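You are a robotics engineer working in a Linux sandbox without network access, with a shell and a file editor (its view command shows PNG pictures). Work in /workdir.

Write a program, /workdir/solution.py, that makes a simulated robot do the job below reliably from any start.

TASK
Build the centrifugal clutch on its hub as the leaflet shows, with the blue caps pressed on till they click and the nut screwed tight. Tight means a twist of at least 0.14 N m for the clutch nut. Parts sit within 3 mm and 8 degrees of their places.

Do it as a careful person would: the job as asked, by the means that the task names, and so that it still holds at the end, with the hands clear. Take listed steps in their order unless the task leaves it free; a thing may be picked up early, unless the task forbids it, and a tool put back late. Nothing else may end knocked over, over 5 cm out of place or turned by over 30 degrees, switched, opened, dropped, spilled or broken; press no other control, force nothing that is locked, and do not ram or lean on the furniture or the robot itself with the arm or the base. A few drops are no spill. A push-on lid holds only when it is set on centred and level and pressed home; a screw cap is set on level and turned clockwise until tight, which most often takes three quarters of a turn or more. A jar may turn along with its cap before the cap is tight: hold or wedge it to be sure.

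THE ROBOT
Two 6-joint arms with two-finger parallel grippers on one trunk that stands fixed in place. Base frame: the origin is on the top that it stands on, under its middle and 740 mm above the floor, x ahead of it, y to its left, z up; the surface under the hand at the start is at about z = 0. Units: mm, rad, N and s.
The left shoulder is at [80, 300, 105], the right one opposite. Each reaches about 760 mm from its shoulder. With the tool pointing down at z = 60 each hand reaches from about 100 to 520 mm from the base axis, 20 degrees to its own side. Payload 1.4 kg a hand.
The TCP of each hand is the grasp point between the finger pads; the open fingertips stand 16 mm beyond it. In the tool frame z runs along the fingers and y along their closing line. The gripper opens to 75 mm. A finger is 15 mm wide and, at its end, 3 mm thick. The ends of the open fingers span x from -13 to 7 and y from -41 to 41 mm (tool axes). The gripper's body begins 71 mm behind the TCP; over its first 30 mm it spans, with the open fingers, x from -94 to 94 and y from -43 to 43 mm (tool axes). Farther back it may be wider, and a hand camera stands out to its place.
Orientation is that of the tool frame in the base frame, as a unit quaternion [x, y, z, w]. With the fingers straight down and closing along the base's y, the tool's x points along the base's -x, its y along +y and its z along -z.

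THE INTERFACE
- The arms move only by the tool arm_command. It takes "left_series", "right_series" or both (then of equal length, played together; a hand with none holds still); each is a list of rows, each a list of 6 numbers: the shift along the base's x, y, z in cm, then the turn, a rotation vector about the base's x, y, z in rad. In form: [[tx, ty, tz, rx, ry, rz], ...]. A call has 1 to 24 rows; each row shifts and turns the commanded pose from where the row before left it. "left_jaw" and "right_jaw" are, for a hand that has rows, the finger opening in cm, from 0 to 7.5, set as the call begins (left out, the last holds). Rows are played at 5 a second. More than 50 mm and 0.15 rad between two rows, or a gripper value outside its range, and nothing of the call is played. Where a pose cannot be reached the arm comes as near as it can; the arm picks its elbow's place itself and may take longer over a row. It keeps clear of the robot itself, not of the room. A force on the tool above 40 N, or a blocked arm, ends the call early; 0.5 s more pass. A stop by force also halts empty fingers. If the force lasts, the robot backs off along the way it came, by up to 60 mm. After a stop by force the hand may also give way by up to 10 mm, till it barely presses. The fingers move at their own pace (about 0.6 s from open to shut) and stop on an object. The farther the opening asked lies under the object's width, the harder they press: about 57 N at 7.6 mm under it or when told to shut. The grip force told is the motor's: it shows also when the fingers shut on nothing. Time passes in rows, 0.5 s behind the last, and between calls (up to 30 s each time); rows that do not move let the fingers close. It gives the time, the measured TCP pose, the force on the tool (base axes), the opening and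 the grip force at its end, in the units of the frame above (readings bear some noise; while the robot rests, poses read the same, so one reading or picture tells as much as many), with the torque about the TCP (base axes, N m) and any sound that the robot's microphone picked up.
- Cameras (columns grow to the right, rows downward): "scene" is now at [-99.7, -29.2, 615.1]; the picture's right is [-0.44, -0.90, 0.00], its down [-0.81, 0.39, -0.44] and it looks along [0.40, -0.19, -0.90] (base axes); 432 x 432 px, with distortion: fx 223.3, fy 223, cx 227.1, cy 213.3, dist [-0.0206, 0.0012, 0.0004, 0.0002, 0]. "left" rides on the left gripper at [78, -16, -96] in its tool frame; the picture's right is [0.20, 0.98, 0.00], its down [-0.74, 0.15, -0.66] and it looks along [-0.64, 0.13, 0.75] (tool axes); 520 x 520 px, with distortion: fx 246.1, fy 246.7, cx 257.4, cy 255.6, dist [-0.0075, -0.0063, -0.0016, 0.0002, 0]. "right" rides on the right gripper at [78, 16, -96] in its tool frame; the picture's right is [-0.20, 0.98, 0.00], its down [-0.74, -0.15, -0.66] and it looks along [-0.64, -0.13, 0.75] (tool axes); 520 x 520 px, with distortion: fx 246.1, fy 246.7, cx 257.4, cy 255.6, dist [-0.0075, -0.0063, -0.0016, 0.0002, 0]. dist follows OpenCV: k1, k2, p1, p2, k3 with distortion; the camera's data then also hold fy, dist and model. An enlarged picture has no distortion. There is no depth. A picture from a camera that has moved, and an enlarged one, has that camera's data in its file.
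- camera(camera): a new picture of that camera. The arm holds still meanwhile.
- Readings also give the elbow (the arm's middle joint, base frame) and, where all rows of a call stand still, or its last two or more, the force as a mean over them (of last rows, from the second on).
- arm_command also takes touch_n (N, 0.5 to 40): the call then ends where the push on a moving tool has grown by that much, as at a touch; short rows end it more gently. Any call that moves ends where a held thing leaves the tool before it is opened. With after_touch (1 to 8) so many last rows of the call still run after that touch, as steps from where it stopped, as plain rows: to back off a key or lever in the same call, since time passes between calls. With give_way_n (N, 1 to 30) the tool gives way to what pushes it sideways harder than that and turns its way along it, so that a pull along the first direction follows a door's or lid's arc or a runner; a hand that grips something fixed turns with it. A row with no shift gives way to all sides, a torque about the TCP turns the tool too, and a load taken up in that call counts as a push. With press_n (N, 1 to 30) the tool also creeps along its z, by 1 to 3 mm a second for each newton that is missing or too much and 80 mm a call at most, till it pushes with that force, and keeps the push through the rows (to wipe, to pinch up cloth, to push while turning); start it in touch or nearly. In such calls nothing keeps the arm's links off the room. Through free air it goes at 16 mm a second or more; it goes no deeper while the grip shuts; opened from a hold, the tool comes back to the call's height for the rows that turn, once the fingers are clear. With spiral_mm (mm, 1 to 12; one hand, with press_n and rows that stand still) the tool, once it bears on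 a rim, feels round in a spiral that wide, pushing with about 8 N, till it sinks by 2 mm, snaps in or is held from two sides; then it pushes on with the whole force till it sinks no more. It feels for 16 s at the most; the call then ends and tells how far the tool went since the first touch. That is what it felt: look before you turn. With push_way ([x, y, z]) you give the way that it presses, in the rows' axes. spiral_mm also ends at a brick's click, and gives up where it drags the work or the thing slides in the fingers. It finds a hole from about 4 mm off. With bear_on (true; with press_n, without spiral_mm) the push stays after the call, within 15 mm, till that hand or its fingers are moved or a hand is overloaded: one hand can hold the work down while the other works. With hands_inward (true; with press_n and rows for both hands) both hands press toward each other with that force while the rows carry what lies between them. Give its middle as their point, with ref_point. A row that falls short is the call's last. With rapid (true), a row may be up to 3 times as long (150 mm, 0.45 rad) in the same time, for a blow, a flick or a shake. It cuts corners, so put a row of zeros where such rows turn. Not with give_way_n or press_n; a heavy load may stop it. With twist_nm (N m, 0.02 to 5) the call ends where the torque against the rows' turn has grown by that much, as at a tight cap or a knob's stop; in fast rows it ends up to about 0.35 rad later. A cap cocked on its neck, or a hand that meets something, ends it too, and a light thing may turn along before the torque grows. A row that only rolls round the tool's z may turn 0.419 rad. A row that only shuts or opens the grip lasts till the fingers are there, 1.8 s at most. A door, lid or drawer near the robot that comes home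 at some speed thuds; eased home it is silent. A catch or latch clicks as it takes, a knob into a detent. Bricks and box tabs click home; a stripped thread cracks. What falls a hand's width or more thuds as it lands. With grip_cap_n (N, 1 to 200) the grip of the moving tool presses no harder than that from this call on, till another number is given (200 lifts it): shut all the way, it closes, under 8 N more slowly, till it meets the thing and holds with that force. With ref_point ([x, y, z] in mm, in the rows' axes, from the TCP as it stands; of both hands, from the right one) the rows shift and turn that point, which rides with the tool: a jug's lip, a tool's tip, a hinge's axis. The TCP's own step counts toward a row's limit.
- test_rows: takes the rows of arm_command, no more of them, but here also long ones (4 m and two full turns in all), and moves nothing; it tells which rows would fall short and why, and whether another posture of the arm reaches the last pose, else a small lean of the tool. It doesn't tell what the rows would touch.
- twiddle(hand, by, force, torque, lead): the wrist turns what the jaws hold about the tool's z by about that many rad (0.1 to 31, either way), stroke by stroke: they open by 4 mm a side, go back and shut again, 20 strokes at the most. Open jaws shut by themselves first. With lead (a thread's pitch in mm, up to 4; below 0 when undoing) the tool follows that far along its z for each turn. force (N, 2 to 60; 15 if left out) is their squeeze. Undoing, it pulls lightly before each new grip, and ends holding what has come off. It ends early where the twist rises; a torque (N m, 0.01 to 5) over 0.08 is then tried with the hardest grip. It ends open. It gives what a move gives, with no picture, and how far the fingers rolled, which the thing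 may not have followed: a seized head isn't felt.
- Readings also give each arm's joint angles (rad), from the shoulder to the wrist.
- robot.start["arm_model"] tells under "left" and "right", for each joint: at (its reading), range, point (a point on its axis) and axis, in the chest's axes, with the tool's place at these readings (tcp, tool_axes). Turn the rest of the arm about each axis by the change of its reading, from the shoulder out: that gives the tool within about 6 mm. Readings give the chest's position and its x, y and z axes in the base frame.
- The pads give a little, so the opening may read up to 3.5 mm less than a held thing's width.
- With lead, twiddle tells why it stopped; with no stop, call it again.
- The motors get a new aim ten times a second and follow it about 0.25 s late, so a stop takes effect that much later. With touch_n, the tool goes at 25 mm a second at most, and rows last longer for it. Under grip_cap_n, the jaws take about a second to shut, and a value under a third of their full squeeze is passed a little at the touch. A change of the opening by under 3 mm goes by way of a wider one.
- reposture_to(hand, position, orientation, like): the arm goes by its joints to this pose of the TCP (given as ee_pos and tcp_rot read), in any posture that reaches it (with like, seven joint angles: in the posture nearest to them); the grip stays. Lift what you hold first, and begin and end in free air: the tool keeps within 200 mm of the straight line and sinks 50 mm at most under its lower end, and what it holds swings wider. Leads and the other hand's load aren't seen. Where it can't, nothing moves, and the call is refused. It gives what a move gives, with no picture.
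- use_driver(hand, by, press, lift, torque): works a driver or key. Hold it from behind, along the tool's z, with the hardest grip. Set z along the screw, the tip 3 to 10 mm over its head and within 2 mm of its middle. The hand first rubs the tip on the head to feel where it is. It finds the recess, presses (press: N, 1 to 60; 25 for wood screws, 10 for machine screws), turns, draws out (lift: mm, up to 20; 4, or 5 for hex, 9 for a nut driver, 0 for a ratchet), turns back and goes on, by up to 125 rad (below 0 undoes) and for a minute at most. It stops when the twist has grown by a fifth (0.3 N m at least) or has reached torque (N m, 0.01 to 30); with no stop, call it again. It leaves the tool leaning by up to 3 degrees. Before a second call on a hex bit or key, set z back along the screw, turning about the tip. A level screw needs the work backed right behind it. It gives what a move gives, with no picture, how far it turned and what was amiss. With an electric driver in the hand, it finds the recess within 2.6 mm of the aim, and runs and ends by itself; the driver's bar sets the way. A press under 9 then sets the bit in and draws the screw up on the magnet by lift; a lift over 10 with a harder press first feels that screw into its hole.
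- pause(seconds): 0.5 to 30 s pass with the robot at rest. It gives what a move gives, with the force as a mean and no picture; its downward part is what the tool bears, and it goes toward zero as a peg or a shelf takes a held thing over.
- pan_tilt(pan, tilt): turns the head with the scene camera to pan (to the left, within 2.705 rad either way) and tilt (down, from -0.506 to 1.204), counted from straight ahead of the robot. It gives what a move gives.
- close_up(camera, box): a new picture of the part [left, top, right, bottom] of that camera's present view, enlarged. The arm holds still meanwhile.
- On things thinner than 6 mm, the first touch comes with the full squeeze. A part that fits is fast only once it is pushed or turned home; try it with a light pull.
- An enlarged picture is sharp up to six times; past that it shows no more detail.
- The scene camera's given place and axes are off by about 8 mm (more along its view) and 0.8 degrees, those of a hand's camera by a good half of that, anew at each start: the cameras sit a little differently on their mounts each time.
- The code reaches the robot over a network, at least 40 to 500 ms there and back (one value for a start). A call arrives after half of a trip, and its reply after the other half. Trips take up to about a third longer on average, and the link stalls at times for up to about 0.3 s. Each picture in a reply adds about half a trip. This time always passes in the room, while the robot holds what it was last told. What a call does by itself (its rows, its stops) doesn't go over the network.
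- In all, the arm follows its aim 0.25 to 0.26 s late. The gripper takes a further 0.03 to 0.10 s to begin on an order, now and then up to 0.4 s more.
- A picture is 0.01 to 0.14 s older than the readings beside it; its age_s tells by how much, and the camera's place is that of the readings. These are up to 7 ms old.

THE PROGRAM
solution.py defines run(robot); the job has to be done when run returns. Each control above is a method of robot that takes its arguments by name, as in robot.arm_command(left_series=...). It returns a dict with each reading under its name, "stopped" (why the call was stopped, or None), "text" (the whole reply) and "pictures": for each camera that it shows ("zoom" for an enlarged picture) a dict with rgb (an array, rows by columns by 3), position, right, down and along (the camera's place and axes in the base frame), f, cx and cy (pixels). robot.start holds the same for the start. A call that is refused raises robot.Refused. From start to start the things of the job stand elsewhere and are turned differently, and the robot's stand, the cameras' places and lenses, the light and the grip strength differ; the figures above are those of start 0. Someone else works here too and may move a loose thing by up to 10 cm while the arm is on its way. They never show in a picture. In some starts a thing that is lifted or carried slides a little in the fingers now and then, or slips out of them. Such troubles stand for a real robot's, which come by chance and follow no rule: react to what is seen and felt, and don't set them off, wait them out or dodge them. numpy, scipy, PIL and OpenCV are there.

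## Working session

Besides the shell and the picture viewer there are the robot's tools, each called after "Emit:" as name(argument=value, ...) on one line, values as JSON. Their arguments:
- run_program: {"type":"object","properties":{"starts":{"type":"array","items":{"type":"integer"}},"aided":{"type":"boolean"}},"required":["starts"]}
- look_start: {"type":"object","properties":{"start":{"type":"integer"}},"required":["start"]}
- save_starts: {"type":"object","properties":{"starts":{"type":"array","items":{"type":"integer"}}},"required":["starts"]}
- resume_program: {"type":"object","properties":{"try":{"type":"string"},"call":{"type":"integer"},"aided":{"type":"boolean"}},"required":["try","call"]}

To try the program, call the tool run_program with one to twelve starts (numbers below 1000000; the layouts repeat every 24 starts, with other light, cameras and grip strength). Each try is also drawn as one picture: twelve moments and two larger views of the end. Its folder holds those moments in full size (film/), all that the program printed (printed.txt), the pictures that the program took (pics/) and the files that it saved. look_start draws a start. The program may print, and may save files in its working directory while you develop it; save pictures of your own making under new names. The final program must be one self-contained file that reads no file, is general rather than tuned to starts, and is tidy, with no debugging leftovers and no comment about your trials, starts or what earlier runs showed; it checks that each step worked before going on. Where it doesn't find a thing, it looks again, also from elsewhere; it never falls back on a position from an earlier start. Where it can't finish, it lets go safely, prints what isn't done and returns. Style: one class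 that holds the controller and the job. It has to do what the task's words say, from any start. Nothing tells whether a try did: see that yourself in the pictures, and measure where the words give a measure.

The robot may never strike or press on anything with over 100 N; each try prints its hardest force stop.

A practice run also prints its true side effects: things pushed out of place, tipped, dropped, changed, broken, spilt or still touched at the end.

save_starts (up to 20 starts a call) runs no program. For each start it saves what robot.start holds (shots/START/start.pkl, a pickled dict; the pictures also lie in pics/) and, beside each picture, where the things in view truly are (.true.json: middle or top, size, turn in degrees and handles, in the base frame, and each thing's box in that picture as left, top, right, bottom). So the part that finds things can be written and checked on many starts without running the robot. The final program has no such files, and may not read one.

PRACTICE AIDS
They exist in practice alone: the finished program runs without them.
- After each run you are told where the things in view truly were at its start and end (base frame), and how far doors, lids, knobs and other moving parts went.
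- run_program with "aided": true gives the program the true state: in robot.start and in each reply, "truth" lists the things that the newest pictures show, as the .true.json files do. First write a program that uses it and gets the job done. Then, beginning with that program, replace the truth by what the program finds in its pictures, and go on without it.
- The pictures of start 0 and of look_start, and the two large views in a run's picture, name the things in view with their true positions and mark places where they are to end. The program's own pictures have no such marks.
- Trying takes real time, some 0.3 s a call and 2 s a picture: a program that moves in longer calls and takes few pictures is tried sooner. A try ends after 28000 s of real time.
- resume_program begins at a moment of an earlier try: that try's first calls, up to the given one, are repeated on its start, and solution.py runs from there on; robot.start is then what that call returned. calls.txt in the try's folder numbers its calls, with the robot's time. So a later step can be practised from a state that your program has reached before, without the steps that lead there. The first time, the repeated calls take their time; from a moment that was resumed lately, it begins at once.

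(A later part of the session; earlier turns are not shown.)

```bash
cd /workdir && cat src/e_job.py | sed -n 1,480p
```

```text
# ---------------------------------------------------------------- the job

HEAD_TILT = 1.1
NEAR_BODY = 35
LEANS = range(-24, 33, 8)
NUT_LEAN = 7
NUT_GRASP = KINDS["nut"].grips[0] @ leaning(NUT_LEAN * DEG)


class ClutchBuilder:
    """Steers the two arms by their cameras and builds the clutch."""

    def __init__(self, robot):
        self.robot = robot
        self.reading = robot.start
        self.arms = [self.new_arm(side) for side in ARM_FEET]
        self.hub = self.head = self.area = None
        self.floors, self.fixtures = [], []
        self.fitted, self.loose, self.runners_up = [], [], []
        self.mishaps, self.mirages = [], []
        self.heard = ""
        self.unsure = False
        self.unchecked_seat = None
        self.relays = 0

    def new_arm(self, side):
        arm = Record(side=side, foot=ARM_FEET[side], error=USUAL_ERROR.copy(), doubt=np.diag(ERROR_SPREAD ** 2),
                     play=0.0, view=make_view(self.robot.start["pictures"][side]), part=None, grasp=None,
                     width=0, shut=False, resting=False, knows_hub=False)
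        arm.aim = self.read_tool(arm)
        arm.mount = inv(arm.view.pose) @ arm.aim
        arm.joints = joints_for(arm.foot, arm.aim)
        return arm

    # ------------------------------------------------------------ moving

    def read_tool(self, arm):
        turn = Rotation.from_quat(self.reading[arm.side + "_tcp_rot"])
        return pose(turn.as_matrix(), self.reading[arm.side + "_ee_pos"])

    def tool(self, arm):
        return true_tool(arm, joints_for(arm.foot, self.read_tool(arm)), arm.error)

    def opening(self, arm):
        return self.reading[arm.side + "_opening"]

    def take_reading(self, arm, reading):
        """What was learnt about one posture fades as the arm leaves it."""
        self.reading, arm.resting = reading, False
        self.heard += "".join(line for line in reading["text"].splitlines() if "heard" in line)
        joints = joints_for(arm.foot, self.read_tool(arm))
        arm.play = np.clip(arm.play - joints[0] + arm.joints[0], -BACKLASH, BACKLASH)
        kept = np.r_[np.ones(18), np.full(6, np.exp(-0.03 - norm(joints - arm.joints) / 0.8))]
        arm.error = arm.error * kept
        arm.doubt = arm.doubt * np.outer(kept, kept) + np.diag(ERROR_SPREAD ** 2 * (1.00002 - kept ** 2))
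        arm.joints = joints

    def play(self, arm, aims, jaw=None, **options):
        """Command these poses, a row each. Returns False if a twist or the arm's reach ended it early."""
        if jaw is not None:
            options[arm.side + "_jaw"], arm.shut = float(np.clip(jaw, 0, 75)) / 10, jaw == 0
        for first in range(0, len(aims), 24):
            way = [arm.aim, *aims[first:first + 24]]
            self.take_reading(arm, self.robot.arm_command(**{arm.side + "_series": rows_along(way)}, **options))
            arm.aim, stopped = way[-1], self.reading["stopped"]
            if stopped or "out of reach" in self.reading["text"]:
                self.take_up_lag(arm)
                if stopped and not ("twist_nm" in options and "torque" in stopped):
                    raise RuntimeError(f"the {arm.side} arm was stopped: {stopped}")
                return False
        return True

    def take_up_lag(self, arm):
        """Count further moves from where the hand has come to rest."""
        note("lag", step_of(inv(arm.aim) @ self.read_tool(arm)))
        arm.aim = self.read_tool(arm)

    def relax(self, arm):
        """Command the hand to where it is, so that it pushes on nothing."""
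        self.play(arm, sweep(arm.foot, joints_for(arm.foot, arm.aim), arm.joints))

    def way_through(self, arm, postures):
        """Poses, a row apart, from the commanded one through these sets of joint angles."""
        postures = [joints_for(arm.foot, arm.aim), *np.clip(postures, *JOINT_RANGE)]
        return np.array([arm.aim] + [T for a, b in zip(postures, postures[1:]) for T in sweep(arm.foot, a, b)])

    def is_allowed(self, arm, postures):
        """Whether the robot would go this way. It is asked where the way leads near its body."""
        way = self.way_through(arm, postures)
        if body_gap(arm, joints_for(arm.foot, way), self.opening(arm)).min() > NEAR_BODY:
            return True
        rows = rows_along(way[np.linspace(0, len(way) - 1, min(len(way), 25)).round().astype(int)])
        return "fall short" not in self.robot.test_rows(**{arm.side + "_series": rows})["text"]

    def glide(self, arm, postures, **options):
        """Move through these sets of joint angles, easing into the last."""
        way = self.way_through(arm, postures)
        nearly = way[-1] @ nudge(0.25 * step_of(inv(way[-1]) @ way[-2]))
        return self.play(arm, [*way[1:-1], nearly, way[-1], way[-1]], **options)

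    def slide(self, arm, by, pace):
        """Shift the commanded pose by so much, no farther than pace in a row."""
        shares = np.r_[np.linspace(0, 1, int(norm(by) / pace) + 2)[1:], 1]
        self.play(arm, [shift(*by * share) @ arm.aim for share in shares])

    def settle(self, arm, point, goal, within, tries=6):
        """Ease the sticking joints on till a point of the tool is at its goal."""
        for _ in range(tries):
            off = goal - apply(self.tool(arm), point)
            if norm(off * [1, 1, 0.5]) < within:
                return
            self.play(arm, [shift(*np.clip(0.8 * off, -4, 4)) @ arm.aim])

    def blocks(self, without=None):
        """Everything that stands on the floors but for one part, and the floors that rise beside that part."""
        parts = [part for part in self.loose + self.fitted if part is not without]
        ledges = [floor for floor in self.floors if without and floor[2] > lowest(without) + 4]
        return self.fixtures + ledges + [each for part in parts for each in part_blocks(part)]

    def route(self, arm, target, spare):
        """Postures that lead up, across and down to a tool pose, no higher than it takes to stay clear."""
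        balls, blocks = hand_balls(self.opening(arm)), self.floors + self.blocks(arm.part)
        if arm.part:
            sort = KINDS[arm.part.name]
            load = apply(inv(arm.grasp), sort.form.edges[::5, :3])
            balls = np.r_[balls, np.c_[load, np.full(len(load), 2 + sort.sag)]]
        ends, routes = (self.tool(arm), target), []
        for height in min(T[2, 3] for T in ends) + np.arange(0, 260, 15):
            climbs = [max(height - T[2, 3], 0) for T in ends]
            up, down = (ladder(arm, T, T[2, 3] + np.linspace(0, climb, int(climb / 35 + 1.99)), spare)
                        for T, climb in zip(ends, climbs))
            across = np.linspace(up[-1], down[-1], int(norm(up[-1] - down[-1]) / 0.06) + 2)
            room = min(clearance(true_tool(arm, across, arm.error), balls, blocks).min() - 16,
                       body_gap(arm, across, self.opening(arm)).min() / 20 - 0.5)
            routes.append(Record(cost=-room, postures=up[1:] + down[::-1]))
            if room > 0 and self.is_allowed(arm, routes[-1].postures):
                return routes[-1].postures
        routes = [route.postures for route in sorted(routes, key=lambda route: route.cost)[:5]]
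        allowed = next((postures for postures in routes if self.is_allowed(arm, postures)), None)
        if not allowed and body_gap(arm, routes[0][-1], self.opening(arm)) < NEAR_BODY:
            self.mishaps.append(target)
            raise RuntimeError(f"the {arm.side} arm would meet the robot's body")
        return allowed or routes[0]

    def travel(self, arm, target, **options):
        arrived = any(self.glide(arm, self.route(arm, target, spare), **options) for spare in (0.01, 0.07, 0.15))
        lag = step_of(inv(arm.aim) @ self.read_tool(arm))
        sag = 10 + KINDS[arm.part.name].sag / 2 if arm.part else 0
        if not arrived or norm(lag[:3]) > 18 + sag or norm(lag[3:]) > (6 + sag / 10) * DEG:
            note("LAG", lag)
            self.relax(arm)
            self.mishaps.append(target)
            raise RuntimeError(f"the {arm.side} arm does not get to its goal")
        self.take_up_lag(arm)

    def rise(self, arm, *heights):
        T = self.tool(arm)
        self.glide(arm, ladder(arm, T, T[2, 3] + np.array(heights)))

    def rest(self, but=None):
        """Lift the arms out of each other's way and out of the head's view."""
        for arm in self.arms:
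            if arm is not but and not arm.resting:
                self.travel(arm, true_tool(arm, REST, arm.error))
                arm.resting = True

    # ------------------------------------------------------------ looking with a hand

    def enlarge(self, camera, whole, pixels):
        """A close-up of the part of a camera's view that holds these pixels."""
        full = len(whole.rgb)
        low, high = np.clip([pixels.min(0), pixels.max(0)], 0, full)
        size = int(np.clip((high - low).max(), np.ceil(full / 6), full))
        left, top = np.clip((low + high - size) / 2, 0, full - size).astype(int).tolist()
        reply = self.robot.close_up(camera=camera, box=[left, top, left + size, top + size])
        return make_view(reply["pictures"]["zoom"])

    def hand_view(self, arm, form, T, margin):
        """A close-up of a shape at T (camera frame)."""
        points = apply(T, form.edges[:, :3])
        pixels = project(arm.view, np.r_[points - margin * (X + Y), points + margin * (X + Y)])
        return self.enlarge(arm.side, arm.view, pixels)

    def hand(self, arm):
        """The shape of the hand and its pose before its own camera."""
        opening = self.opening(arm)
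        return shape(hulls=[*both_fingers(FINGER_TIP, opening), *both_fingers(FINGER_ROOT, opening), PALM]), arm.mount

    def mask_hand(self, arm, view):
        for hull in self.hand(arm)[0].hulls:
            corners = cv2.convexHull(np.int32(project(view, apply(arm.mount, hull))))
            cv2.polylines(cv2.fillConvexPoly(view.masked, corners, 1), [corners], True, 1, int(view.f / 100) + 1)

    def find_fingers(self, arm):
        """Learn from the open fingertips how the camera sits on the hand."""
        fingers = shape(hulls=both_fingers(FINGER_TIP, self.opening(arm)))
        view = self.enlarge(arm.side, arm.view, project(arm.view, arm.mount[:3, 3]) + [[-105], [105]])
        found = locate(view, fingers, [shift(0, 0, depth) @ arm.mount for depth in range(-14, 15, 2)],
                       12, 0.5, [5, 5, 5, 0.003, 0.003, 0.003])
        trace(view, "fingers", fingers, found, arm.mount)
        if found.score > 0.5:
            arm.mount = found.pose

    def sight(self, arm, form, where, spread, grain, others, turns, least):
        """Find a shape that should be at where, within spread, and correct the arm's error by it.

        Returns its pose, or None if it is not seen there.
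        """
        read = joints_for(arm.foot, self.read_tool(arm))

        def expected(error):
            return arm.mount @ inv(true_tool(arm, read, error)) @ where

        guess = expected(arm.error)
        slope = np.array([step_of(inv(guess) @ expected(arm.error + step)) for step in np.eye(24) * 1e-4]).T / 1e-4
        doubt = slope @ arm.doubt @ slope.T + np.diag(np.square(spread))
        vague = np.sqrt(np.linalg.eigvalsh(doubt[:3, :3])[-1])
        radius = 3 * vague + 3
        view = self.hand_view(arm, form, guess, radius)
        self.mask_hand(arm, view)
        others = [(other, guess @ inv(where) @ T) for other, T in others]
        if arm.part:
            others.append((KINDS[arm.part.name].form, arm.mount @ inv(arm.grasp)))
        depths = np.arange(-int(vague / 2.5), int(vague / 2.5) + 1) * 5
        guesses = [shift(*unit(guess[:3, 3]) * depth) @ guess @ spin(turn) for depth in depths for turn in turns]
        leeway = 2 * doubt + np.diag([1, 1, 1, 1e-4, 1e-4, 1e-4])
        found = locate(view, form, guesses, radius, grain, leeway, others, keep=4)
        if len(turns) > 3:
            reach = 2 * grain * view.f / guess[2, 3]
            found = best(fit(view, form, found.pose @ spin(turn), leeway, reach, others) for turn in turns)
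            period = len(turns) * (turns[1] - turns[0])
            found.pose = found.pose @ spin(-period * np.round(rotvec(inv(guess) @ found.pose)[2] / period))
            found = fit(view, form, found.pose, leeway, 3, others)
        trace(view, "sight %.1f" % vague, form, found, guess, others)
        if found.score < least or found.shown < (0.03 if form is HUB else 0.08):
            return None
        gain = arm.doubt @ slope.T @ np.linalg.solve(np.eye(6) + found.info @ doubt, found.info)
        arm.error = arm.error + gain @ step_of(inv(guess) @ found.pose)
        arm.doubt = arm.doubt - gain @ slope @ arm.doubt
        arm.doubt = (arm.doubt + arm.doubt.T) / 2
        return true_tool(arm, read, arm.error) @ inv(arm.mount) @ found.pose

    def built(self, base, without=None):
        return [(base, self.hub)] + [(KINDS[part.name].form, part.pose) for part in self.fitted if part is not without]

    def sight_hub(self, arm, *covers):
        """Correct the arm's error by the hub. A first, wide search also goes by the large parts on it."""
        form, others = HUB, []
        for part in (*self.fitted, *covers):
            if part.name in ("plate", "drum") and not arm.knows_hub:
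                form = join(form, lifted(KINDS[part.name].form, part.pose[2, 3]))
            else:
                others.append((KINDS[part.name].form, part.pose))
        spread = [0.1, 0.1, 0.2, 0.002, 0.002, 0.002]
        turns, least = ([0], 0.45) if arm.knows_hub else (np.array([-3, 0, 3]) * DEG, 0.6)
        if self.sight(arm, form, self.hub, spread, 1.5, others, turns, least) is None:
            arm.doubt, arm.knows_hub = np.diag(ERROR_SPREAD ** 2), False
            raise RuntimeError(f"the {arm.side} hand does not find the hub")
        arm.knows_hub = True

    def sight_part(self, arm, part, spread, any_turn=False):
        """Measure the pose of a part that should be within spread of where it was. Returns whether it is seen."""
        sort, folds = KINDS[part.name], len(KINDS[part.name].turns)
        any_turn = any_turn and 1 < folds < ROUND and upright(part)
        turns = (fractions(60 // folds | 1, 1) - 0.5) * 2 * np.pi / folds if any_turn else [0]
        yaw = 0.3 if any_turn else 1e-3 if folds == ROUND else 0.05
        lean = 0.1 if tipping(part.pose) == 90 or part.name == "washer" else 0.03
        spread = [spread, spread, min(spread, 3) if upright(part) else spread, lean, lean, yaw]
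        least = 0.38 if part.name == "damper" else 0.48  # black rubber has faint edges
        seen = self.sight(arm, sort.form, part.pose, spread, sort.grain, self.built(SPINDLE, part), turns, least)
        if seen is not None:
            part.pose = seen
        return seen is not None

    def is_reversed(self, arm, cap):
        """Whether from near by a cap has its closed end the other way round. If so, its pose is put right."""
        guess, flip = arm.mount @ inv(self.tool(arm)) @ cap.pose, pose(rot(X * np.pi), KINDS["cap"].height * Z)
        view = self.hand_view(arm, CAP, guess, 11)
        self.mask_hand(arm, view)
        kept, flipped = (locate(view, CAP, [T], 11, 0.4, [1, 1, 1, 0.03, 0.03, 1e-3]) for T in (guess, guess @ flip))
        note("ends", kept.score, flipped.score)
        if flipped.score < max(kept.score + 0.06, 0.65):
            return False
        cap.pose, cap.merit, cap.by_hand = cap.pose @ flip, flipped.score, True
        return True

    def sight_load(self, arm):
        """Measure how the part sits between the fingers."""
        sort, guess = KINDS[arm.part.name], arm.mount @ inv(arm.grasp)
        self.check_grip(arm)
        view = self.hand_view(arm, sort.form, guess, 6)
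        yaw = 1e-3 if len(sort.turns) == ROUND else 0.05
        spread, hand = [2, 2, 2, 0.03, 0.03, yaw], [self.hand(arm)]
        found = locate(view, sort.form, [guess], 7, sort.grain, spread, hand)
        if found.score < 0.65:
            pivot = arm.mount @ shift(-2, 0, 10)
            turns = [0] if len(sort.turns) == ROUND else range(-12, 13, 4)
            guesses = [pivot @ pose(rot(np.array([0, nod, turn]) * DEG)) @ inv(pivot) @ guess
                       for nod in range(-20, 21, 5) for turn in turns]
            again = locate(view, sort.form, guesses, 7, sort.grain, spread, hand, keep=6)
            found = again if again.score > found.score + 0.08 else found
        trace(view, "load", sort.form, found, guess, [self.hand(arm)])
        if found.score < 0.45:
            raise RuntimeError(f"the {arm.part.name} does not sit right in the fingers")
        arm.grasp = inv(found.pose) @ arm.mount

    def look_at(self, arm, point):
        """Bring a hand to where its camera sees a point, a little from the side and from as near as is safe."""
        eye = inv(arm.mount)[:3, 3]
        poses = np.array([shift(*point) @ turn @ pose(leaning(lean * DEG)) @ shift(*-eye - far * GAZE)
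                          for far in (220, 270, 330, 400, 480) for lean in range(-20, 51, 10) for turn in turns_of(18)])
        rays = riding(poses, eye[None]) - point
        blocks = self.floors + self.blocks()
        costs = self.pose_costs(arm, poses, self.opening(arm), 10) + norm(rays[:, 0]) / 100
        costs += 3 * np.abs(np.arccos(unit(rays)[:, 0, 2]) - 25 * DEG)
        costs += 9 * (clearance(poses, hand_balls(self.opening(arm)), blocks) < 35)
        costs += 3 * (gaps(point + rays * np.linspace(0.1, 1, 16)[:, None], blocks).min(1) < 0)
        self.rest(but=arm)
        self.travel(arm, poses[costs.argmin()])

    def take_over(self, arm):
        """Make room for an arm, and let it learn its error from the hub if it has not yet."""
        self.rest(but=arm)
        if not arm.knows_hub:
            self.look_at(arm, apply(self.hub, DISC_TOP * Z))
            self.sight_hub(arm)

    def nearest_arm(self, point):
        return min(self.arms, key=lambda arm: norm(arm.foot - point))

    # ------------------------------------------------------------ finding the jig and the parts

    def whole_view(self, camera):
        return make_view(self.robot.camera(camera=camera)["pictures"][camera])

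    def tiled_view(self, camera, whole, points, stride):
        """A sharp picture of these points, put together from close-ups so many pixels apart."""
        pixels = project(whole, apply(inv(whole.pose), points))
        pixels = pixels[in_picture(whole, pixels)]
        if not len(pixels):
            raise RuntimeError(f"the {camera} camera does not see the bench")
        corners = np.unique((pixels - pixels.min(0)) // stride, axis=0) * stride + pixels.min(0)
        return stitch(whole, [self.enlarge(camera, whole, corner + [[-3], [stride + 3]]) for corner in corners])

    def find_hub(self):
        """Turn the head to the hub, and learn from the jig how the head's camera truly stands over the bench."""
        self.rest()
        for pan in (0, -0.6, 0.6, -1.2, 1.2):
            self.robot.pan_tilt(pan=pan, tilt=HEAD_TILT)
            near = red_middle(self.whole_view("scene"))
            if near is None:
                continue
            self.robot.pan_tilt(pan=float(heading(near + 400 * X)), tilt=HEAD_TILT)
            around = np.mgrid[-360:361:30, -360:361:30, 0:1].reshape(3, -1).T
            view = self.tiled_view("scene", self.whole_view("scene"), near + around[norm(around) < 360], 100)
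            found = find_jig(view, near)
            trace(view, "jig", JIG, found, found.pose)
            if found.score > 0.6:
                self.hub = on_bench(view.pose @ found.pose)
                self.head = view.pose = self.hub @ inv(found.pose)
                scenery = scenery_blocks(find_leaflet(view, self.hub), self.hub)
                self.area = work_area(self.hub, scenery)
                self.floors, self.fixtures = jig_blocks(self.hub)
                self.fixtures += scenery
                return True
        raise RuntimeError("the hub is nowhere to be seen")

    def free_seats(self, name):
        taken = [part.seat for part in self.fitted if part.name == name]
        return [seat for seat in range(len(STEPS[name].seats)) if seat not in taken]

    def bench_colour(self, whole):
        bare = self.area[gaps(self.area, self.floors[1:]) > 10]
        pixels = project(whole, apply(inv(whole.pose), bare))
        pixels = np.r_[pixels[in_sight(whole, bare, self.blocks())], [whole.lens[:2, 2]]]
        return np.median(sample(whole.smooth, pixels[None])[0], 0)

    def rank(self, parts):
        """Of each kind, believe in as many of these parts as the clutch still lacks."""
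        self.loose, self.runners_up = [], []
        for part in apart(parts):
            lacking = len(self.free_seats(part.name)) > sum(each.name == part.name for each in self.loose)
            (self.loose if lacking else self.runners_up).append(part)

    def remember(self, name, T, merit):
        self.rank(self.loose + self.runners_up + [Record(name=name, pose=T, merit=merit, by_hand=merit > SURE)])

    def forget(self, part):
        self.loose = [each for each in self.loose if each is not part]
        self.runners_up = [each for each in self.runners_up if each is not part]

    def doubts(self, part):
        """How often a hand has looked at this part in vain."""
        return sum(each.name == part.name and overlap(part, each) for each in self.mirages)

    def survey(self):
        """Look for all loose parts with the head. Returns which points of the work area it sees."""
        self.rest()
        whole = self.whole_view("scene")
        whole.pose = self.head
        wanted = {name: len(self.free_seats(name)) for name in STEPS if self.free_seats(name)}
        view = self.tiled_view("scene", whole, self.area, 66)
        found = find_parts(view, wanted, self.area, self.floors, self.built(JIG), self.bench_colour(whole))
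        for part in found:
            part.by_hand, part.merit = False, part.merit - 0.15 * self.doubts(part)
        self.rank(found + [part for part in self.loose if part.by_hand])
        show(view, self.loose + self.runners_up, self.loose)
        joints = np.array([[tool_at(arm.foot, REST[:count])[:3, 3] for arm in self.arms] for count in range(1, 7)])
        limbs, eye = np.linspace(joints[:-1], joints[1:], 8).reshape(-1, 1, 3), self.head[:3, 3]
        past_the_arms = (norm(np.cross(limbs - eye, unit(self.area - eye))) > 55).all(0)
        return past_the_arms & in_sight(whole, self.area, self.blocks())

    def survey_by_hand(self, name, point):
        """The same for one kind of part, with a hand's camera and round a point. It may also lie on the clutch."""
        arm = min(self.arms, key=lambda arm: norm(arm.foot - point) + 60 * arm.resting)
        self.take_over(arm)
        self.look_at(arm, point)
        whole, patch = self.whole_view(arm.side), norm(self.area - point) < 170
        whole.pose = self.tool(arm) @ inv(arm.mount)
        view = self.tiled_view(arm.side, whole, self.area[patch], 200)
        self.mask_hand(arm, whole)
        self.mask_hand(arm, view)
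        clutch = solid_blocks(SPINDLE, self.hub) + [each for part in self.fitted for each in part_blocks(part)]
        floors = self.floors + [each for each in clutch if each[3] >= 14]
        built, bench = self.built(JIG), self.bench_colour(whole)
        found = find_parts(view, {name: len(STEPS[name].seats)}, self.area[patch], floors, built, bench)
        seats = apply(self.hub, riding(np.array(STEPS[name].seats), KINDS[name].middle[None])[:, 0])
        likeliest, found = [part for part in found if norm(seats - middle(part)).min() > 12][:3], []
        for part in likeliest:
            T = inv(whole.pose) @ part.pose
            close = stitch(whole, [self.hand_view(arm, KINDS[name].form, T, 12)])
            self.mask_hand(arm, close)
            again = apart(match_part(close, name, project(close, apply(T, KINDS[name].middle)), floors, built, bench))
            note(None, close, part, again)
            if again:
                T = again[0].pose if again[0].merit > part.merit - 0.2 else part.pose
                found.append(Record(name=name, pose=T, merit=max(again[0].merit, part.merit), by_hand=True))
        if not any(part.merit > SURE for part in found):
            self.mishaps.append(self.tool(arm))
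        self.rank(found + [part for part in self.loose + self.runners_up if part.name != name or all(
            norm(middle(part) - middle(each)) > 20 for each in found if each.merit > SURE)])
        show(view, self.loose + self.runners_up, self.loose)
        return patch & in_sight(whole, self.area, self.blocks())

    def seek(self, name):
        """Loose parts of a kind that are known for sure. Till there is one, a hand looks at what is
        doubtful or tipped, the head looks again, and then the hands look where it is least well seen."""
        chances = np.exp(-(norm(self.area - self.hub[:3, 3]) / 400) ** 2)
        seen = self.survey() if self.unsure else None
        for looks in range(24):
            hinted, least = np.interp(looks, [1, 7], [LIKELY, FAINT]), np.interp(looks, [14, 22], [SURE, LIKELY])
            parts = [part for part in self.loose + self.runners_up if part.name == name]
            sure = [part for part in parts if (part.merit > least if part.by_hand else
                                               part.merit > SURE and upright(part) and len(self.mishaps) < 2)]
            doubtful = [part for part in parts if part.merit > hinted and self.doubts(part) < 3]
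            if sure:
                return sure[:len(self.free_seats(name))]
            if doubtful:
                self.forget(doubtful[0])
                self.survey_by_hand(name, middle(doubtful[0]))
                if not any(part.name == name and part.by_hand and part.merit > SURE for part in self.loose):
                    self.mirages.append(doubtful[0])
            elif seen is None:
                seen = self.survey()
            else:
                chances[seen] *= 0.05
                point = self.area[((norm(self.area - self.area[:, None]) < 70) @ chances).argmax()]
                seen = self.survey_by_hand(name, point) | (norm(self.area - point) < 50)
        raise RuntimeError(f"no {name} is to be seen")

    # ------------------------------------------------------------ planning

    def pose_costs(self, arm, poses, opening, rise, without=None):
        """How awkward each tool pose is: stretched out, near a joint's limit there or rise higher, near things or
        the robot itself, with the camera's view blocked, or like one in which something went wrong."""
        joints = joints_to_reach(arm, poses)
        spare = np.minimum(slack(joints), slack(joints_to_reach(arm, shift(0, 0, rise) @ poses))).min(-1)
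        truly = slack(true_joints(arm, shift(0, 0, rise) @ poses)).min(-1)
```

```bash
cd /workdir && cat src/e_job.py | sed -n 480,935p
```

```text
        truly = slack(true_joints(arm, shift(0, 0, rise) @ poses)).min(-1)
        costs = np.where((spare > 0.015) & (poses[..., 2, 2] < -0.6), 2 * np.exp(-np.abs(spare) / 0.05), np.inf)
        costs += 0.05 * joints[..., 5] ** 2 + np.clip(3 - 3 * joints[..., 2], 0, 2) + np.clip(-60 * truly, 0, 6)
        fair = np.isfinite(costs)
        if fair.any():
            poses, balls, blocks = poses[fair], hand_balls(opening), self.blocks(without)
            postures = np.array([joints[fair], joints_to_reach(arm, shift(0, 0, 40) @ poses)])
            sightline = np.c_[np.linspace(BETWEEN_TIPS, inv(arm.mount)[:3, 3], 14)[2:], np.full(12, 6)]
            costs[fair] += (crowding(clearance(poses, balls, blocks) / 2)
                            + crowding((clearance(poses, balls, self.floors) + 2) / 0.7)
                            + crowding(body_gap(arm, postures, opening).min(0) / 8)
                            + np.clip(1 - clearance(poses, sightline, blocks) / 5, 0, 1.5)
                            + sum(2 * np.exp(-(norm(off[:, :2, 3]) / 25) ** 2 - (norm(off[:, :3, 0]) / 0.5) ** 2)
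                                  for off in (poses - T for T in self.mishaps)))
        return costs

    def plan(self, arm, part, places, rise, leans=LEANS):
        """The ways for an arm to take a part and set it on one of these places."""
        puts = np.array(places)[:, None] @ KINDS[part.name].turns
        tipped_grasps = end_grasps if tipping(part.pose) == tipping(places[0]) else righting_grasps
        for grasp in upright_grasps(part, leans) if upright(part) else tipped_grasps(part):
            taking = self.pose_costs(arm, part.pose @ grasp.taking, grasp.width + 11, 15, part)
            if np.isfinite(taking).any():
                putting = self.pose_costs(arm, puts @ grasp.putting, grasp.width + 4, rise, part).min(1)
                for index, place in enumerate(places):
                    yield Record(cost=grasp.cost + taking.min() + putting[index], arm=arm, part=part, index=index,
                                 place=place, taking=grasp.taking[taking.argmin()], putting=grasp.putting,
                                 width=grasp.width)

    def plan_fitting(self, parts):
        """The best way to put one of these parts of a kind on a free seat."""
        name, step = parts[0].name, STEPS[parts[0].name]
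        seats = [self.hub @ step.seats[seat] for seat in self.free_seats(name)]
        arms = [self.screwing_arm()] if name == "nut" else self.arms
        rise = step.entries[0] + 4 + KINDS[name].sag - seats[0][2, 3]
        return cheapest(plan for arm in arms for part in parts if upright(part)
                        for plan in self.plan(arm, part, seats, rise, [NUT_LEAN] if name == "nut" else LEANS))

    def plan_relay(self, parts, tipped):
        """The best way to set one of these parts on the bench, standing where it is easy
        to take and fit, or lying where it is easy to stand up."""
        name = parts[0].name
        parts = [part for part in parts if tipping(part.pose) - tipped in (0, 90)]
        if not parts:
            return cheapest([])
        places, stands = self.free_places(name, tipped), self.free_places(name, 0)
        onward = [cheapest(plan for arm in self.arms for plan in self.plan(arm, there, stands, 15)).cost + 3 if tipped
                  else self.plan_fitting([there]).cost for there in (Record(name=name, pose=place) for place in places)]
        plans = [plan for arm in self.arms for part in parts for plan in self.plan(arm, part, places, 15)]
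        for plan in plans:
            plan.cost += min(onward[plan.index], 50) + 1.5 + 2 * self.relays
        return cheapest(plans)

    def plan_drag(self, part):
        """The best way to draw a part, with shut fingertips on its top, toward where a hand can take it."""
        touches = [turn @ pose(rot(Y * lean * DEG)) @ roll @ leaning(0)
                   for turn, lean, roll in product(turns_of(18), (0, 20, 35, 44, 50), turns_of(18))]
        on_lower_corner = [T @ shift(np.clip(30 * T[2, 0], -5, 5), 0, 0) for T in touches]
        touches = shift(*middle(part)[:2], highest(part)) @ np.array(on_lower_corner)
        stands, blocks, plans = self.free_places(part.name, 0), self.blocks(part), []
        for arm, way in product(self.arms, 75 * turns_of(12)[:, :3, 0]):
            if gaps(middle(part) * [1, 1, 0] + np.linspace(way / 5, way, 5), blocks).min() > KINDS[part.name].radius:
                there = Record(name=part.name, pose=shift(*way) @ part.pose)
                costs = sum(self.pose_costs(arm, shift(*way * share) @ touches, 3, 10, part) for share in (0, 1))
                costs += min(cheapest(self.plan(arm, there, stands, 15)).cost, 20)
                costs += norm(middle(there) - stands[0][:3, 3]) / 50
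                plans.append(Record(cost=costs.min(), arm=arm, part=part, touch=touches[costs.argmin()], way=way))
        return cheapest(plans)

    def free_places(self, name, tipped):
        """Poses for a part on the bare bench, with room round them, that both hands reach."""
        sort = KINDS[name]
        spots = self.area[(self.area[:, 0] > 140) & (norm(self.area - self.hub[:3, 3]) < 310)]
        room = gaps(spots, self.floors[1:] + self.blocks()) - sort.span
        stretch = np.max([norm((spots - arm.foot)[:, :2]) for arm in self.arms], 0)
        merit = np.minimum(room, 50) - np.maximum(stretch - 360, 0) / 4 - 500 * (room < 12)
        first = spots[merit.argmax()]
        second = spots[np.where(norm(spots - first) > 50, merit, -999).argmax()]
        part = Record(name=name, pose=pose(rot(X * tipped * DEG)) @ shift(*-sort.middle))
        turns = turns_of(12) if tipped else turns_of(8)[:max(8 // len(sort.turns), 1)]
        return [shift(*spot - lowest(part) * Z) @ turn @ part.pose for spot in (first, second) for turn in turns]

    def stroke(self, arm):
        """The nut's seat in turns 5 degrees apart, as far round clockwise as an arm can follow."""
        seats = self.hub @ STEPS["nut"].seats[0] @ np.r_[turns_of(72), turns_of(72)][::-1]
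        nut = next((part for part in self.fitted if part.name == "nut"), None)
        costs = self.pose_costs(arm, seats @ NUT_GRASP, 32, 9, nut)
        return max(np.split(seats, np.nonzero(costs > 7)[0]), key=len)[2:-3]

    def screwing_arm(self):
        return max(self.arms, key=lambda arm: len(self.stroke(arm)) - norm(arm.foot - self.hub[:3, 3]) / 20)

    def best_turn(self, arm, place, grasp, rise):
        """Of the turns in which the held part suits a place, the easiest for the arm."""
        places = place @ KINDS[arm.part.name].turns
        costs = [up + self.pose_costs(arm, shift(0, 0, up) @ places @ grasp, arm.width + 4, rise - up, arm.part)
                 for up in (0, 4, 10)]
        return places[np.min(costs, 0).argmin()]

    # ------------------------------------------------------------ handling parts

    def check_grip(self, arm):
        if abs(self.opening(arm) + 1 - arm.width) > 4:
            raise RuntimeError(f"the {arm.part.name} is not between the fingers")

    def pick(self, plan):
        """Take a part up. Returns False if what the hand learns on its way calls for a new plan."""
        arm, part, sort = plan.arm, plan.part, KINDS[plan.part.name]
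        informed = arm.knows_hub
        self.take_over(arm)
        if not informed:
            return False
        grasp, wide = plan.taking, plan.width + 11
        planned = part.pose @ grasp
        above = highest(part) - apply(planned, BETWEEN_TIPS)[2]
        narrower = wide if self.opening(arm) > wide else None
        self.travel(arm, raised(arm, planned, planned[2, 3] + above + 28), jaw=narrower)
        if not self.sight_part(arm, part, 5, any_turn=True):
            self.forget(part)
            raise RuntimeError(f"the {part.name} is not where it was seen")
        target = part.pose @ grasp
        room = clearance(target, hand_balls(wide), self.blocks(part))
        if room < -3 or norm(rotvec(inv(planned) @ target)) > 12 * DEG:
            return False
        if part.name == "cap" and self.is_reversed(arm, part):
            return False
        self.glide(arm, ladder(arm, target, [target[2, 3] + above + 5]), jaw=wide)
        if not self.is_allowed(arm, [joints_to_reach(arm, target)]):
            self.mishaps.append(target)
            return False
        if not self.sight_part(arm, part, 1):
            raise RuntimeError(f"the {part.name} is lost from sight")
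        target = part.pose @ grasp
        self.glide(arm, [joints_to_reach(arm, target)])
        self.settle(arm, BETWEEN_TIPS, apply(target, BETWEEN_TIPS), 0.9, 3)
        note("pick", part.name, step_of(inv(target) @ self.tool(arm)))
        if norm((self.tool(arm) - target)[:3, 3] + Z) > 5:
            raise RuntimeError(f"the fingers do not get round the {part.name}")
        arm.part, arm.grasp, arm.width = part, plan.putting if upright(part) else grasp, plan.width
        self.forget(part)
        self.play(arm, [shift(0, 0, -2 * (part.name == "washer")) @ arm.aim], jaw=0, grip_cap_n=sort.force)
        note("grip", self.opening(arm), self.reading[arm.side + "_grip_force"])
        try:
            self.check_grip(arm)
            self.slide(arm, (14 + sort.sag / 2) * Z, 7)
            self.sight_load(arm)
        except RuntimeError:
            self.glide(arm, [joints_to_reach(arm, target)])
            self.let_go(arm, wide)
            raise
        return True

    def drag(self, plan):
        """Draw a part along the bench. Where it ends up has to be seen afresh."""
        arm, part, expected = plan.arm, plan.part, middle(plan.part)
        self.take_over(arm)
        self.travel(arm, raised(arm, plan.touch, plan.touch[2, 3] + 25), jaw=40)
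        self.forget(part)
        if not self.sight_part(arm, part, 5, any_turn=True):
            raise RuntimeError(f"the {part.name} is not where it was seen")
        above = shift(*middle(part) - expected + 3 * Z) @ plan.touch
        self.glide(arm, [joints_to_reach(arm, above)], jaw=1)
        self.settle(arm, BETWEEN_TIPS, apply(above, BETWEEN_TIPS), 1.5)
        note("DRAG", step_of(inv(above) @ self.tool(arm)), plan.way)
        shares = np.r_[0, 0, np.linspace(0, 1, 12)]
        self.glide(arm, [joints_to_reach(arm, shift(*plan.way * share - 16 * Z) @ above) for share in shares])
        self.rise(arm, 5, 15, 35)
        self.unsure = True

    def let_go(self, arm, opening):
        """Take the load off the fingers, open them and draw them up."""
        arm.part = None
        self.relax(arm)
        if arm.shut:
            self.play(arm, [arm.aim] * 2, jaw=max(opening, self.opening(arm) + 4), grip_cap_n=200)
        self.rise(arm, 6, 14, 30)
        self.take_up_lag(arm)

    def load_foot(self, arm):
        """The middle of the held part's foot, in the tool frame."""
        return apply(inv(arm.grasp), KINDS[arm.part.name].foot)

    def lower_to(self, arm, height, beyond, within):
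        """Lower the held part to a height; where it catches, ease it round under a light push."""
        point = self.load_foot(arm)
        above = apply(self.tool(arm), point)
        aimed = apply(true_tool(arm, joints_for(arm.foot, arm.aim), arm.error), point)
        self.slide(arm, (height - beyond - aimed[2]) * Z, 5)
        for radius in (5, 7.5, None):
            note("lowered", height, apply(self.tool(arm), point)[2], self.reading[arm.side + "_ft_force"], self.opening(arm))
            self.check_grip(arm)
            foot = apply(self.tool(arm), point)
            if foot[2] < height + within:
                return norm((foot - above)[:2]) < 7
            if radius:
                circle = [shift(*polar(radius, angle), 0) @ arm.aim for angle in np.arange(12) * np.pi / 4]
                self.play(arm, circle + [arm.aim])
        return False

    def hover(self, arm, seat, height):
        """Hold the part level and right above its seat, with its foot at a height."""
        above = shift(0, 0, height - seat[2, 3]) @ seat
        for _ in range(3):
            T = above @ arm.grasp
            self.glide(arm, ladder(arm, T, np.linspace(self.tool(arm)[2, 3], T[2, 3], 3)))
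            self.sight_load(arm)
            self.sight_hub(arm)
            askew = norm(rotvec(inv(above @ arm.grasp) @ self.tool(arm)))
            if askew < DEG:
                break
        if askew > 4 * DEG:
            raise RuntimeError(f"the {arm.side} arm cannot hold the {arm.part.name} level over its seat")
        self.settle(arm, self.load_foot(arm), apply(above, KINDS[arm.part.name].foot), 0.6)
        note("settled", step_of(inv(above) @ self.tool(arm) @ inv(arm.grasp)))

    def set_down(self, arm, place, grasp):
        """Stand the held part on the bench, with the hand as it is in that grasp."""
        part, target = arm.part, self.best_turn(arm, place, grasp, 15) @ grasp
        sag = KINDS[part.name].sag
        self.travel(arm, shift(0, 0, 18 + sag) @ target)
        self.check_grip(arm)
        self.slide(arm, (target[2, 3] - self.tool(arm)[2, 3] - 4 - sag / 2) * Z, 6)
        note("SETDOWN", angle_between((self.tool(arm) @ inv(arm.grasp))[:3, 2], Z) / DEG, lowest(Record(name=part.name, pose=self.tool(arm) @ inv(arm.grasp))), self.tool(arm)[2, :3], self.reading[arm.side + "_ft_force"])
        self.let_go(arm, arm.width + 11)
        self.remember(part.name, place, 1 if upright(part) and not self.unsure else SURE)

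    def put_on(self, plan):
        """Lower the held part onto its seat, let it go and see how it sits."""
        arm, part, step = plan.arm, plan.part, STEPS[plan.part.name]
        height, nut = plan.place[2, 3], part.name == "nut"
        lift = KINDS[part.name].sag - height
        seat = self.stroke(arm)[0] if nut else self.best_turn(arm, plan.place, arm.grasp, step.entries[0] + 4 + lift)
        high = shift(0, 0, SHAFT_TOP + 14 + lift) @ seat @ arm.grasp
        self.travel(arm, raised(arm, high, high[2, 3]))
        if KINDS[part.name].span > 30:
            self.sight_load(arm)
        self.check_grip(arm)
        self.sight_hub(arm)
        self.heard, self.unchecked_seat = "", self.free_seats(part.name)[plan.index]
        for nearer in (0, 0, 1.5, -1.5):  # a camera judges worst how far away a thing is
            self.hover(arm, shift(*nearer * unit(high[:2, 0]), 0) @ seat, step.entries[0] + 2.5)
            if self.start_thread(arm) if nut else all(self.lower_to(arm, entry - 4, 6, 0.5) for entry in step.entries):
                break
            self.rise(arm, 0, 10)
        else:
            raise RuntimeError(f"the {part.name} does not go on")
        if not nut:
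            self.lower_to(arm, height + step.short, 7, 3)
        self.let_go(arm, arm.width + (3 if part.name == "shoe" else 5))  # inside a shoe, a finger is near the shaft
        if not self.inspect(arm, part.name):
            raise RuntimeError(f"the {part.name} is not seen on its seat")

    def inspect(self, arm, name):
        """Look for a part on the seat last worked at. It counts as fitted if it sits right, and else as still loose."""
        seat, leeway = self.unchecked_seat, STEPS[name].short * (name in ("washer", "nut"))
        right = Record(name=name, pose=self.hub @ STEPS[name].seats[seat], seat=seat, clicked=self.clicked())
        part = Record(name=name, pose=shift(0, 0, leeway) @ right.pose)
        self.sight_hub(arm, right)
        if not self.sight_part(arm, part, 2.5, any_turn=name != "plate"):
            return False
        if name == "washer" and any(self.sight_part(arm, each, 0.5) for each in self.fitted if each.name == "bearing"):
            return False  # a washer would hide the bearing: that was the drum's boss
        off, self.unchecked_seat = middle(part) - middle(right), None
        note("INSPECT", name, off, angle_between(part.pose[:3, 2], Z) / DEG)
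        if norm(off[:2]) < 5 and off[2] < 4 + leeway and part.pose[2, 2] > np.cos(7 * DEG):
            right.pose = part.pose if name == "nut" else right.pose
            self.fitted.append(right)
        else:
            self.remember(name, part.pose, 1)
        return True

    # ------------------------------------------------------------ the caps and the nut

    def clicked(self):
        """Whether a cap was heard to snap on, and not to pop off again."""
        return max(self.heard.rfind("snap"), self.heard.rfind("click")) > self.heard.rfind("pop")

    def press_cap(self, cap):
        """Press a cap with the shut fingertips till it clicks, or firmly if it has clicked before."""
        targets = cap.pose @ turns_of(ROUND) @ leaning(0, (KINDS["cap"].height + 5) * Z)
        arm = min(self.arms, key=lambda arm: self.pose_costs(arm, targets, 3, 6, cap).min() + arm.resting)
        self.take_over(arm)
        target, self.heard = targets[self.pose_costs(arm, targets, 3, 6, cap).argmin()], ""
        self.travel(arm, shift(0, 0, 6) @ target, jaw=3)
        self.sight_hub(arm)
        self.glide(arm, [joints_to_reach(arm, target)])
        self.settle(arm, BETWEEN_TIPS, apply(target, BETWEEN_TIPS), 1)
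        idle = self.reading[arm.side + "_ft_force"][2]
        for _ in range(10):
            self.slide(arm, -7 * Z, 3)
            note("pressed", step_of(inv(target) @ self.tool(arm)), self.reading[arm.side + "_ft_force"])
            if self.clicked() or abs(self.reading[arm.side + "_ft_force"][2] - idle) > (12 if cap.clicked else 20):
                break
        self.rise(arm, 0, 10, 20)
        cap.clicked |= self.clicked()
        if not cap.clicked:
            raise RuntimeError("a cap has not clicked")
        return True

    def turn_nut(self, arm, seats, height, **options):
        """Lead the fingers through these turns of the nut, with its foot at a height."""
        joints = joints_to_reach(arm, shift(0, 0, height - seats[0][2, 3]) @ seats @ arm.grasp)
        return self.play(arm, [tool_at(arm.foot, each) for each in np.clip(joints, *JOINT_RANGE)], **options)

    def start_thread(self, arm):
        """Set the nut on the shaft, give it a first turn, and try with a light pull whether it has caught."""
        stroke = self.stroke(arm)
        stroke = stroke[norm((stroke @ arm.grasp - self.tool(arm))[:, :3, 0]).argmin():]
        top = stroke[0][2, 3] + STEPS["nut"].short
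        self.lower_to(arm, top, 4, 1.5)
        if self.turn_nut(arm, stroke, top - 4, twist_nm=0.3):
            self.slide(arm, 12 * Z, 6)
            note("pulled", apply(self.tool(arm), self.load_foot(arm))[2], self.reading[arm.side + "_ft_force"])
            if apply(self.tool(arm), self.load_foot(arm))[2] < top + 3.5:
                return True
        done = norm((stroke @ arm.grasp - self.tool(arm))[:, :3, 0]).argmin()
        self.turn_nut(arm, stroke[done::-1], top + 6)
        return False

    def tighten(self, nut):
        """Run the nut down stroke by stroke till it stands firm against the wrist."""
        arm = self.screwing_arm()
        self.take_over(arm)
        stroke, arm.grasp = self.stroke(arm), NUT_GRASP
        self.travel(arm, raised(arm, stroke[0] @ arm.grasp, SHAFT_TOP + 42))
        self.play(arm, [arm.aim], jaw=32, grip_cap_n=200)
        self.sight_hub(arm)
        self.glide(arm, ladder(arm, stroke[0] @ arm.grasp, nut.pose[2, 3] + np.array([36, 28, 21])))
        at, limit, idle = 0, 0.25, 0.05
        for _ in range(40):
            self.sight_part(arm, nut, 1, any_turn=True)
            height = np.clip(nut.pose[2, 3], stroke[0][2, 3], stroke[0][2, 3] + 8) - PITCH / 2
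            start = np.abs(wrap(heading(stroke[:12, :2, 0].T) - heading(nut.pose[:, 0]), np.pi / 3)).argmin()
            back = np.linspace(at, start, abs(at - start) // 4 + 2).round().astype(int)
            self.turn_nut(arm, stroke[[*back[1:], start]], height, rapid=True)
            self.take_up_lag(arm)
            self.turn_nut(arm, stroke[[start]], height, jaw=0)
            if abs(self.opening(arm) - KINDS["nut"].width) > 4:
                raise RuntimeError("the nut is not between the fingers")
            tight = False
            if self.turn_nut(arm, stroke[start + 1:], height, twist_nm=limit):
                idle = self.reading[arm.side + "_torque"][2]
            else:
                self.play(arm, [self.hub @ spin(-turn * DEG) @ inv(self.hub) @ arm.aim for turn in (3.5, 7, 7, 7)])
                tight, limit = self.reading[arm.side + "_torque"][2] - idle > TIGHT, min(limit + 0.03, 0.4)
            note("stroke", start, nut.pose[2, 3], self.opening(arm), idle, self.reading[arm.side + "_torque"][2], self.reading[arm.side + "_ft_force"])
            nut.pose = pose(self.tool(arm) @ inv(arm.grasp), apply(self.hub, height * Z))
            if tight:
                self.let_go(arm, 32)
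                if height > stroke[0][2, 3] + 4:
                    raise RuntimeError("the nut binds above its seat")
                return True
            self.play(arm, [arm.aim], jaw=32)
            at = norm((stroke - nut.pose)[:, :3, 0]).argmin()
        raise RuntimeError("the nut does not get tight")

    # ------------------------------------------------------------ the whole job

    def clear_hands(self):
        """Set down what a hand still holds, and open fingers that are shut on something."""
        for arm in self.arms:
            if arm.part and self.opening(arm) > 3:
                arm.width = self.opening(arm) + 1
                places = self.free_places(arm.part.name, tipping(arm.part.pose))
                puts = np.array(places)[:, None] @ KINDS[arm.part.name].turns @ arm.grasp
                self.set_down(arm, places[self.pose_costs(arm, puts, arm.width, 15).min(1).argmin()], arm.grasp)
            elif not arm.resting:
                self.let_go(arm, 20)

    def insist(self, action, *arguments, tries):
        """Repeat an action till it has worked. After a mishap, clear the hands and trust nothing seen before."""
        for _ in range(tries):
            try:
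                if self.unsure:
                    self.clear_hands()
                if action(*arguments):
                    self.mishaps, self.relays, self.unsure = [], 0, False
                    return True
            except (RuntimeError, ValueError, IndexError, cv2.error, self.robot.Refused) as trouble:
                print(f"Trying again: {trouble}.")
                note("TROUBLE", trouble)
                self.mishaps += [self.tool(arm) for arm in self.arms if not arm.resting]
                self.unsure = True
        return False

    def free_up(self, part):
        """Draw a part that no hand can take away from there, or else have a closer look at it."""
        plan = self.plan_drag(part) if part.by_hand or part.merit > PLAIN else cheapest([])
        if plan.cost < np.inf:
            self.drag(plan)
        elif not part.by_hand:
            part.merit = SURE
        else:
            self.forget(part)
            self.mirages.append(part)
            raise RuntimeError(f"no hand gets at a {part.name}")

    def fit_one(self, name, left):
        """Do the next thing that it takes to fit a part of this kind. Returns whether only so many seats are left."""
        if self.unchecked_seat is not None:
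            point = apply(self.hub @ STEPS[name].seats[self.unchecked_seat], KINDS[name].middle)
            arm = self.nearest_arm(point)
            self.look_at(arm, point)
            self.inspect(arm, name)
            self.unchecked_seat = None
        if len(self.free_seats(name)) > left:
            parts, self.unsure = self.seek(name), False
            plan = direct = self.plan_fitting(parts)
            if direct.cost > 4:
                plan = cheapest([direct, self.plan_relay(parts, 0), self.plan_relay(parts, 90)])
            note("PLAN", name, direct.cost, plan.cost)
            if plan.cost == np.inf:
                self.free_up(parts[0])
            elif self.pick(plan):
                if plan is direct:
                    self.put_on(plan)
                else:
                    self.relays += upright(plan.part)
                    self.set_down(plan.arm, plan.place, plan.arm.grasp if upright(plan.part) else plan.putting)
        return len(self.free_seats(name)) <= left

    def build(self):
        """Follow the leaflet. Returns what is not done."""
        if not self.insist(self.find_hub, tries=3):
            return ["the hub was not found, so nothing is built"]
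        for name in STEPS:
            for left in reversed(range(len(self.free_seats(name)))):
                checkpoint(self)
                if not self.insist(self.fit_one, name, left, tries=16):
                    return self.shortcomings()
                if name == "cap":
                    self.insist(self.press_cap, self.fitted[-1], tries=3)
        checkpoint(self)
        tight = self.insist(self.tighten, self.fitted[-1], tries=4)
        return self.shortcomings() + ["the nut is not screwed tight"] * (not tight)

    def shortcomings(self):
        return ([f"{len(self.free_seats(name))} x {name} not fitted" for name in STEPS if self.free_seats(name)] +
                ["a cap was not heard to click" for part in self.fitted if part.name == "cap" and not part.clicked])

    def withdraw(self):
        self.rest()
        return True

    def run(self):
        for arm in self.arms:
            self.find_fingers(arm)
        undone = self.build()
        if not self.insist(self.withdraw, tries=6):
            undone.append("the hands are not clear")
        note("UNDONE", str(undone))
        print("Not done: " + "; ".join(undone) + "." if undone else "The clutch is built.")


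def run(robot):
    ClutchBuilder(robot).run()
```

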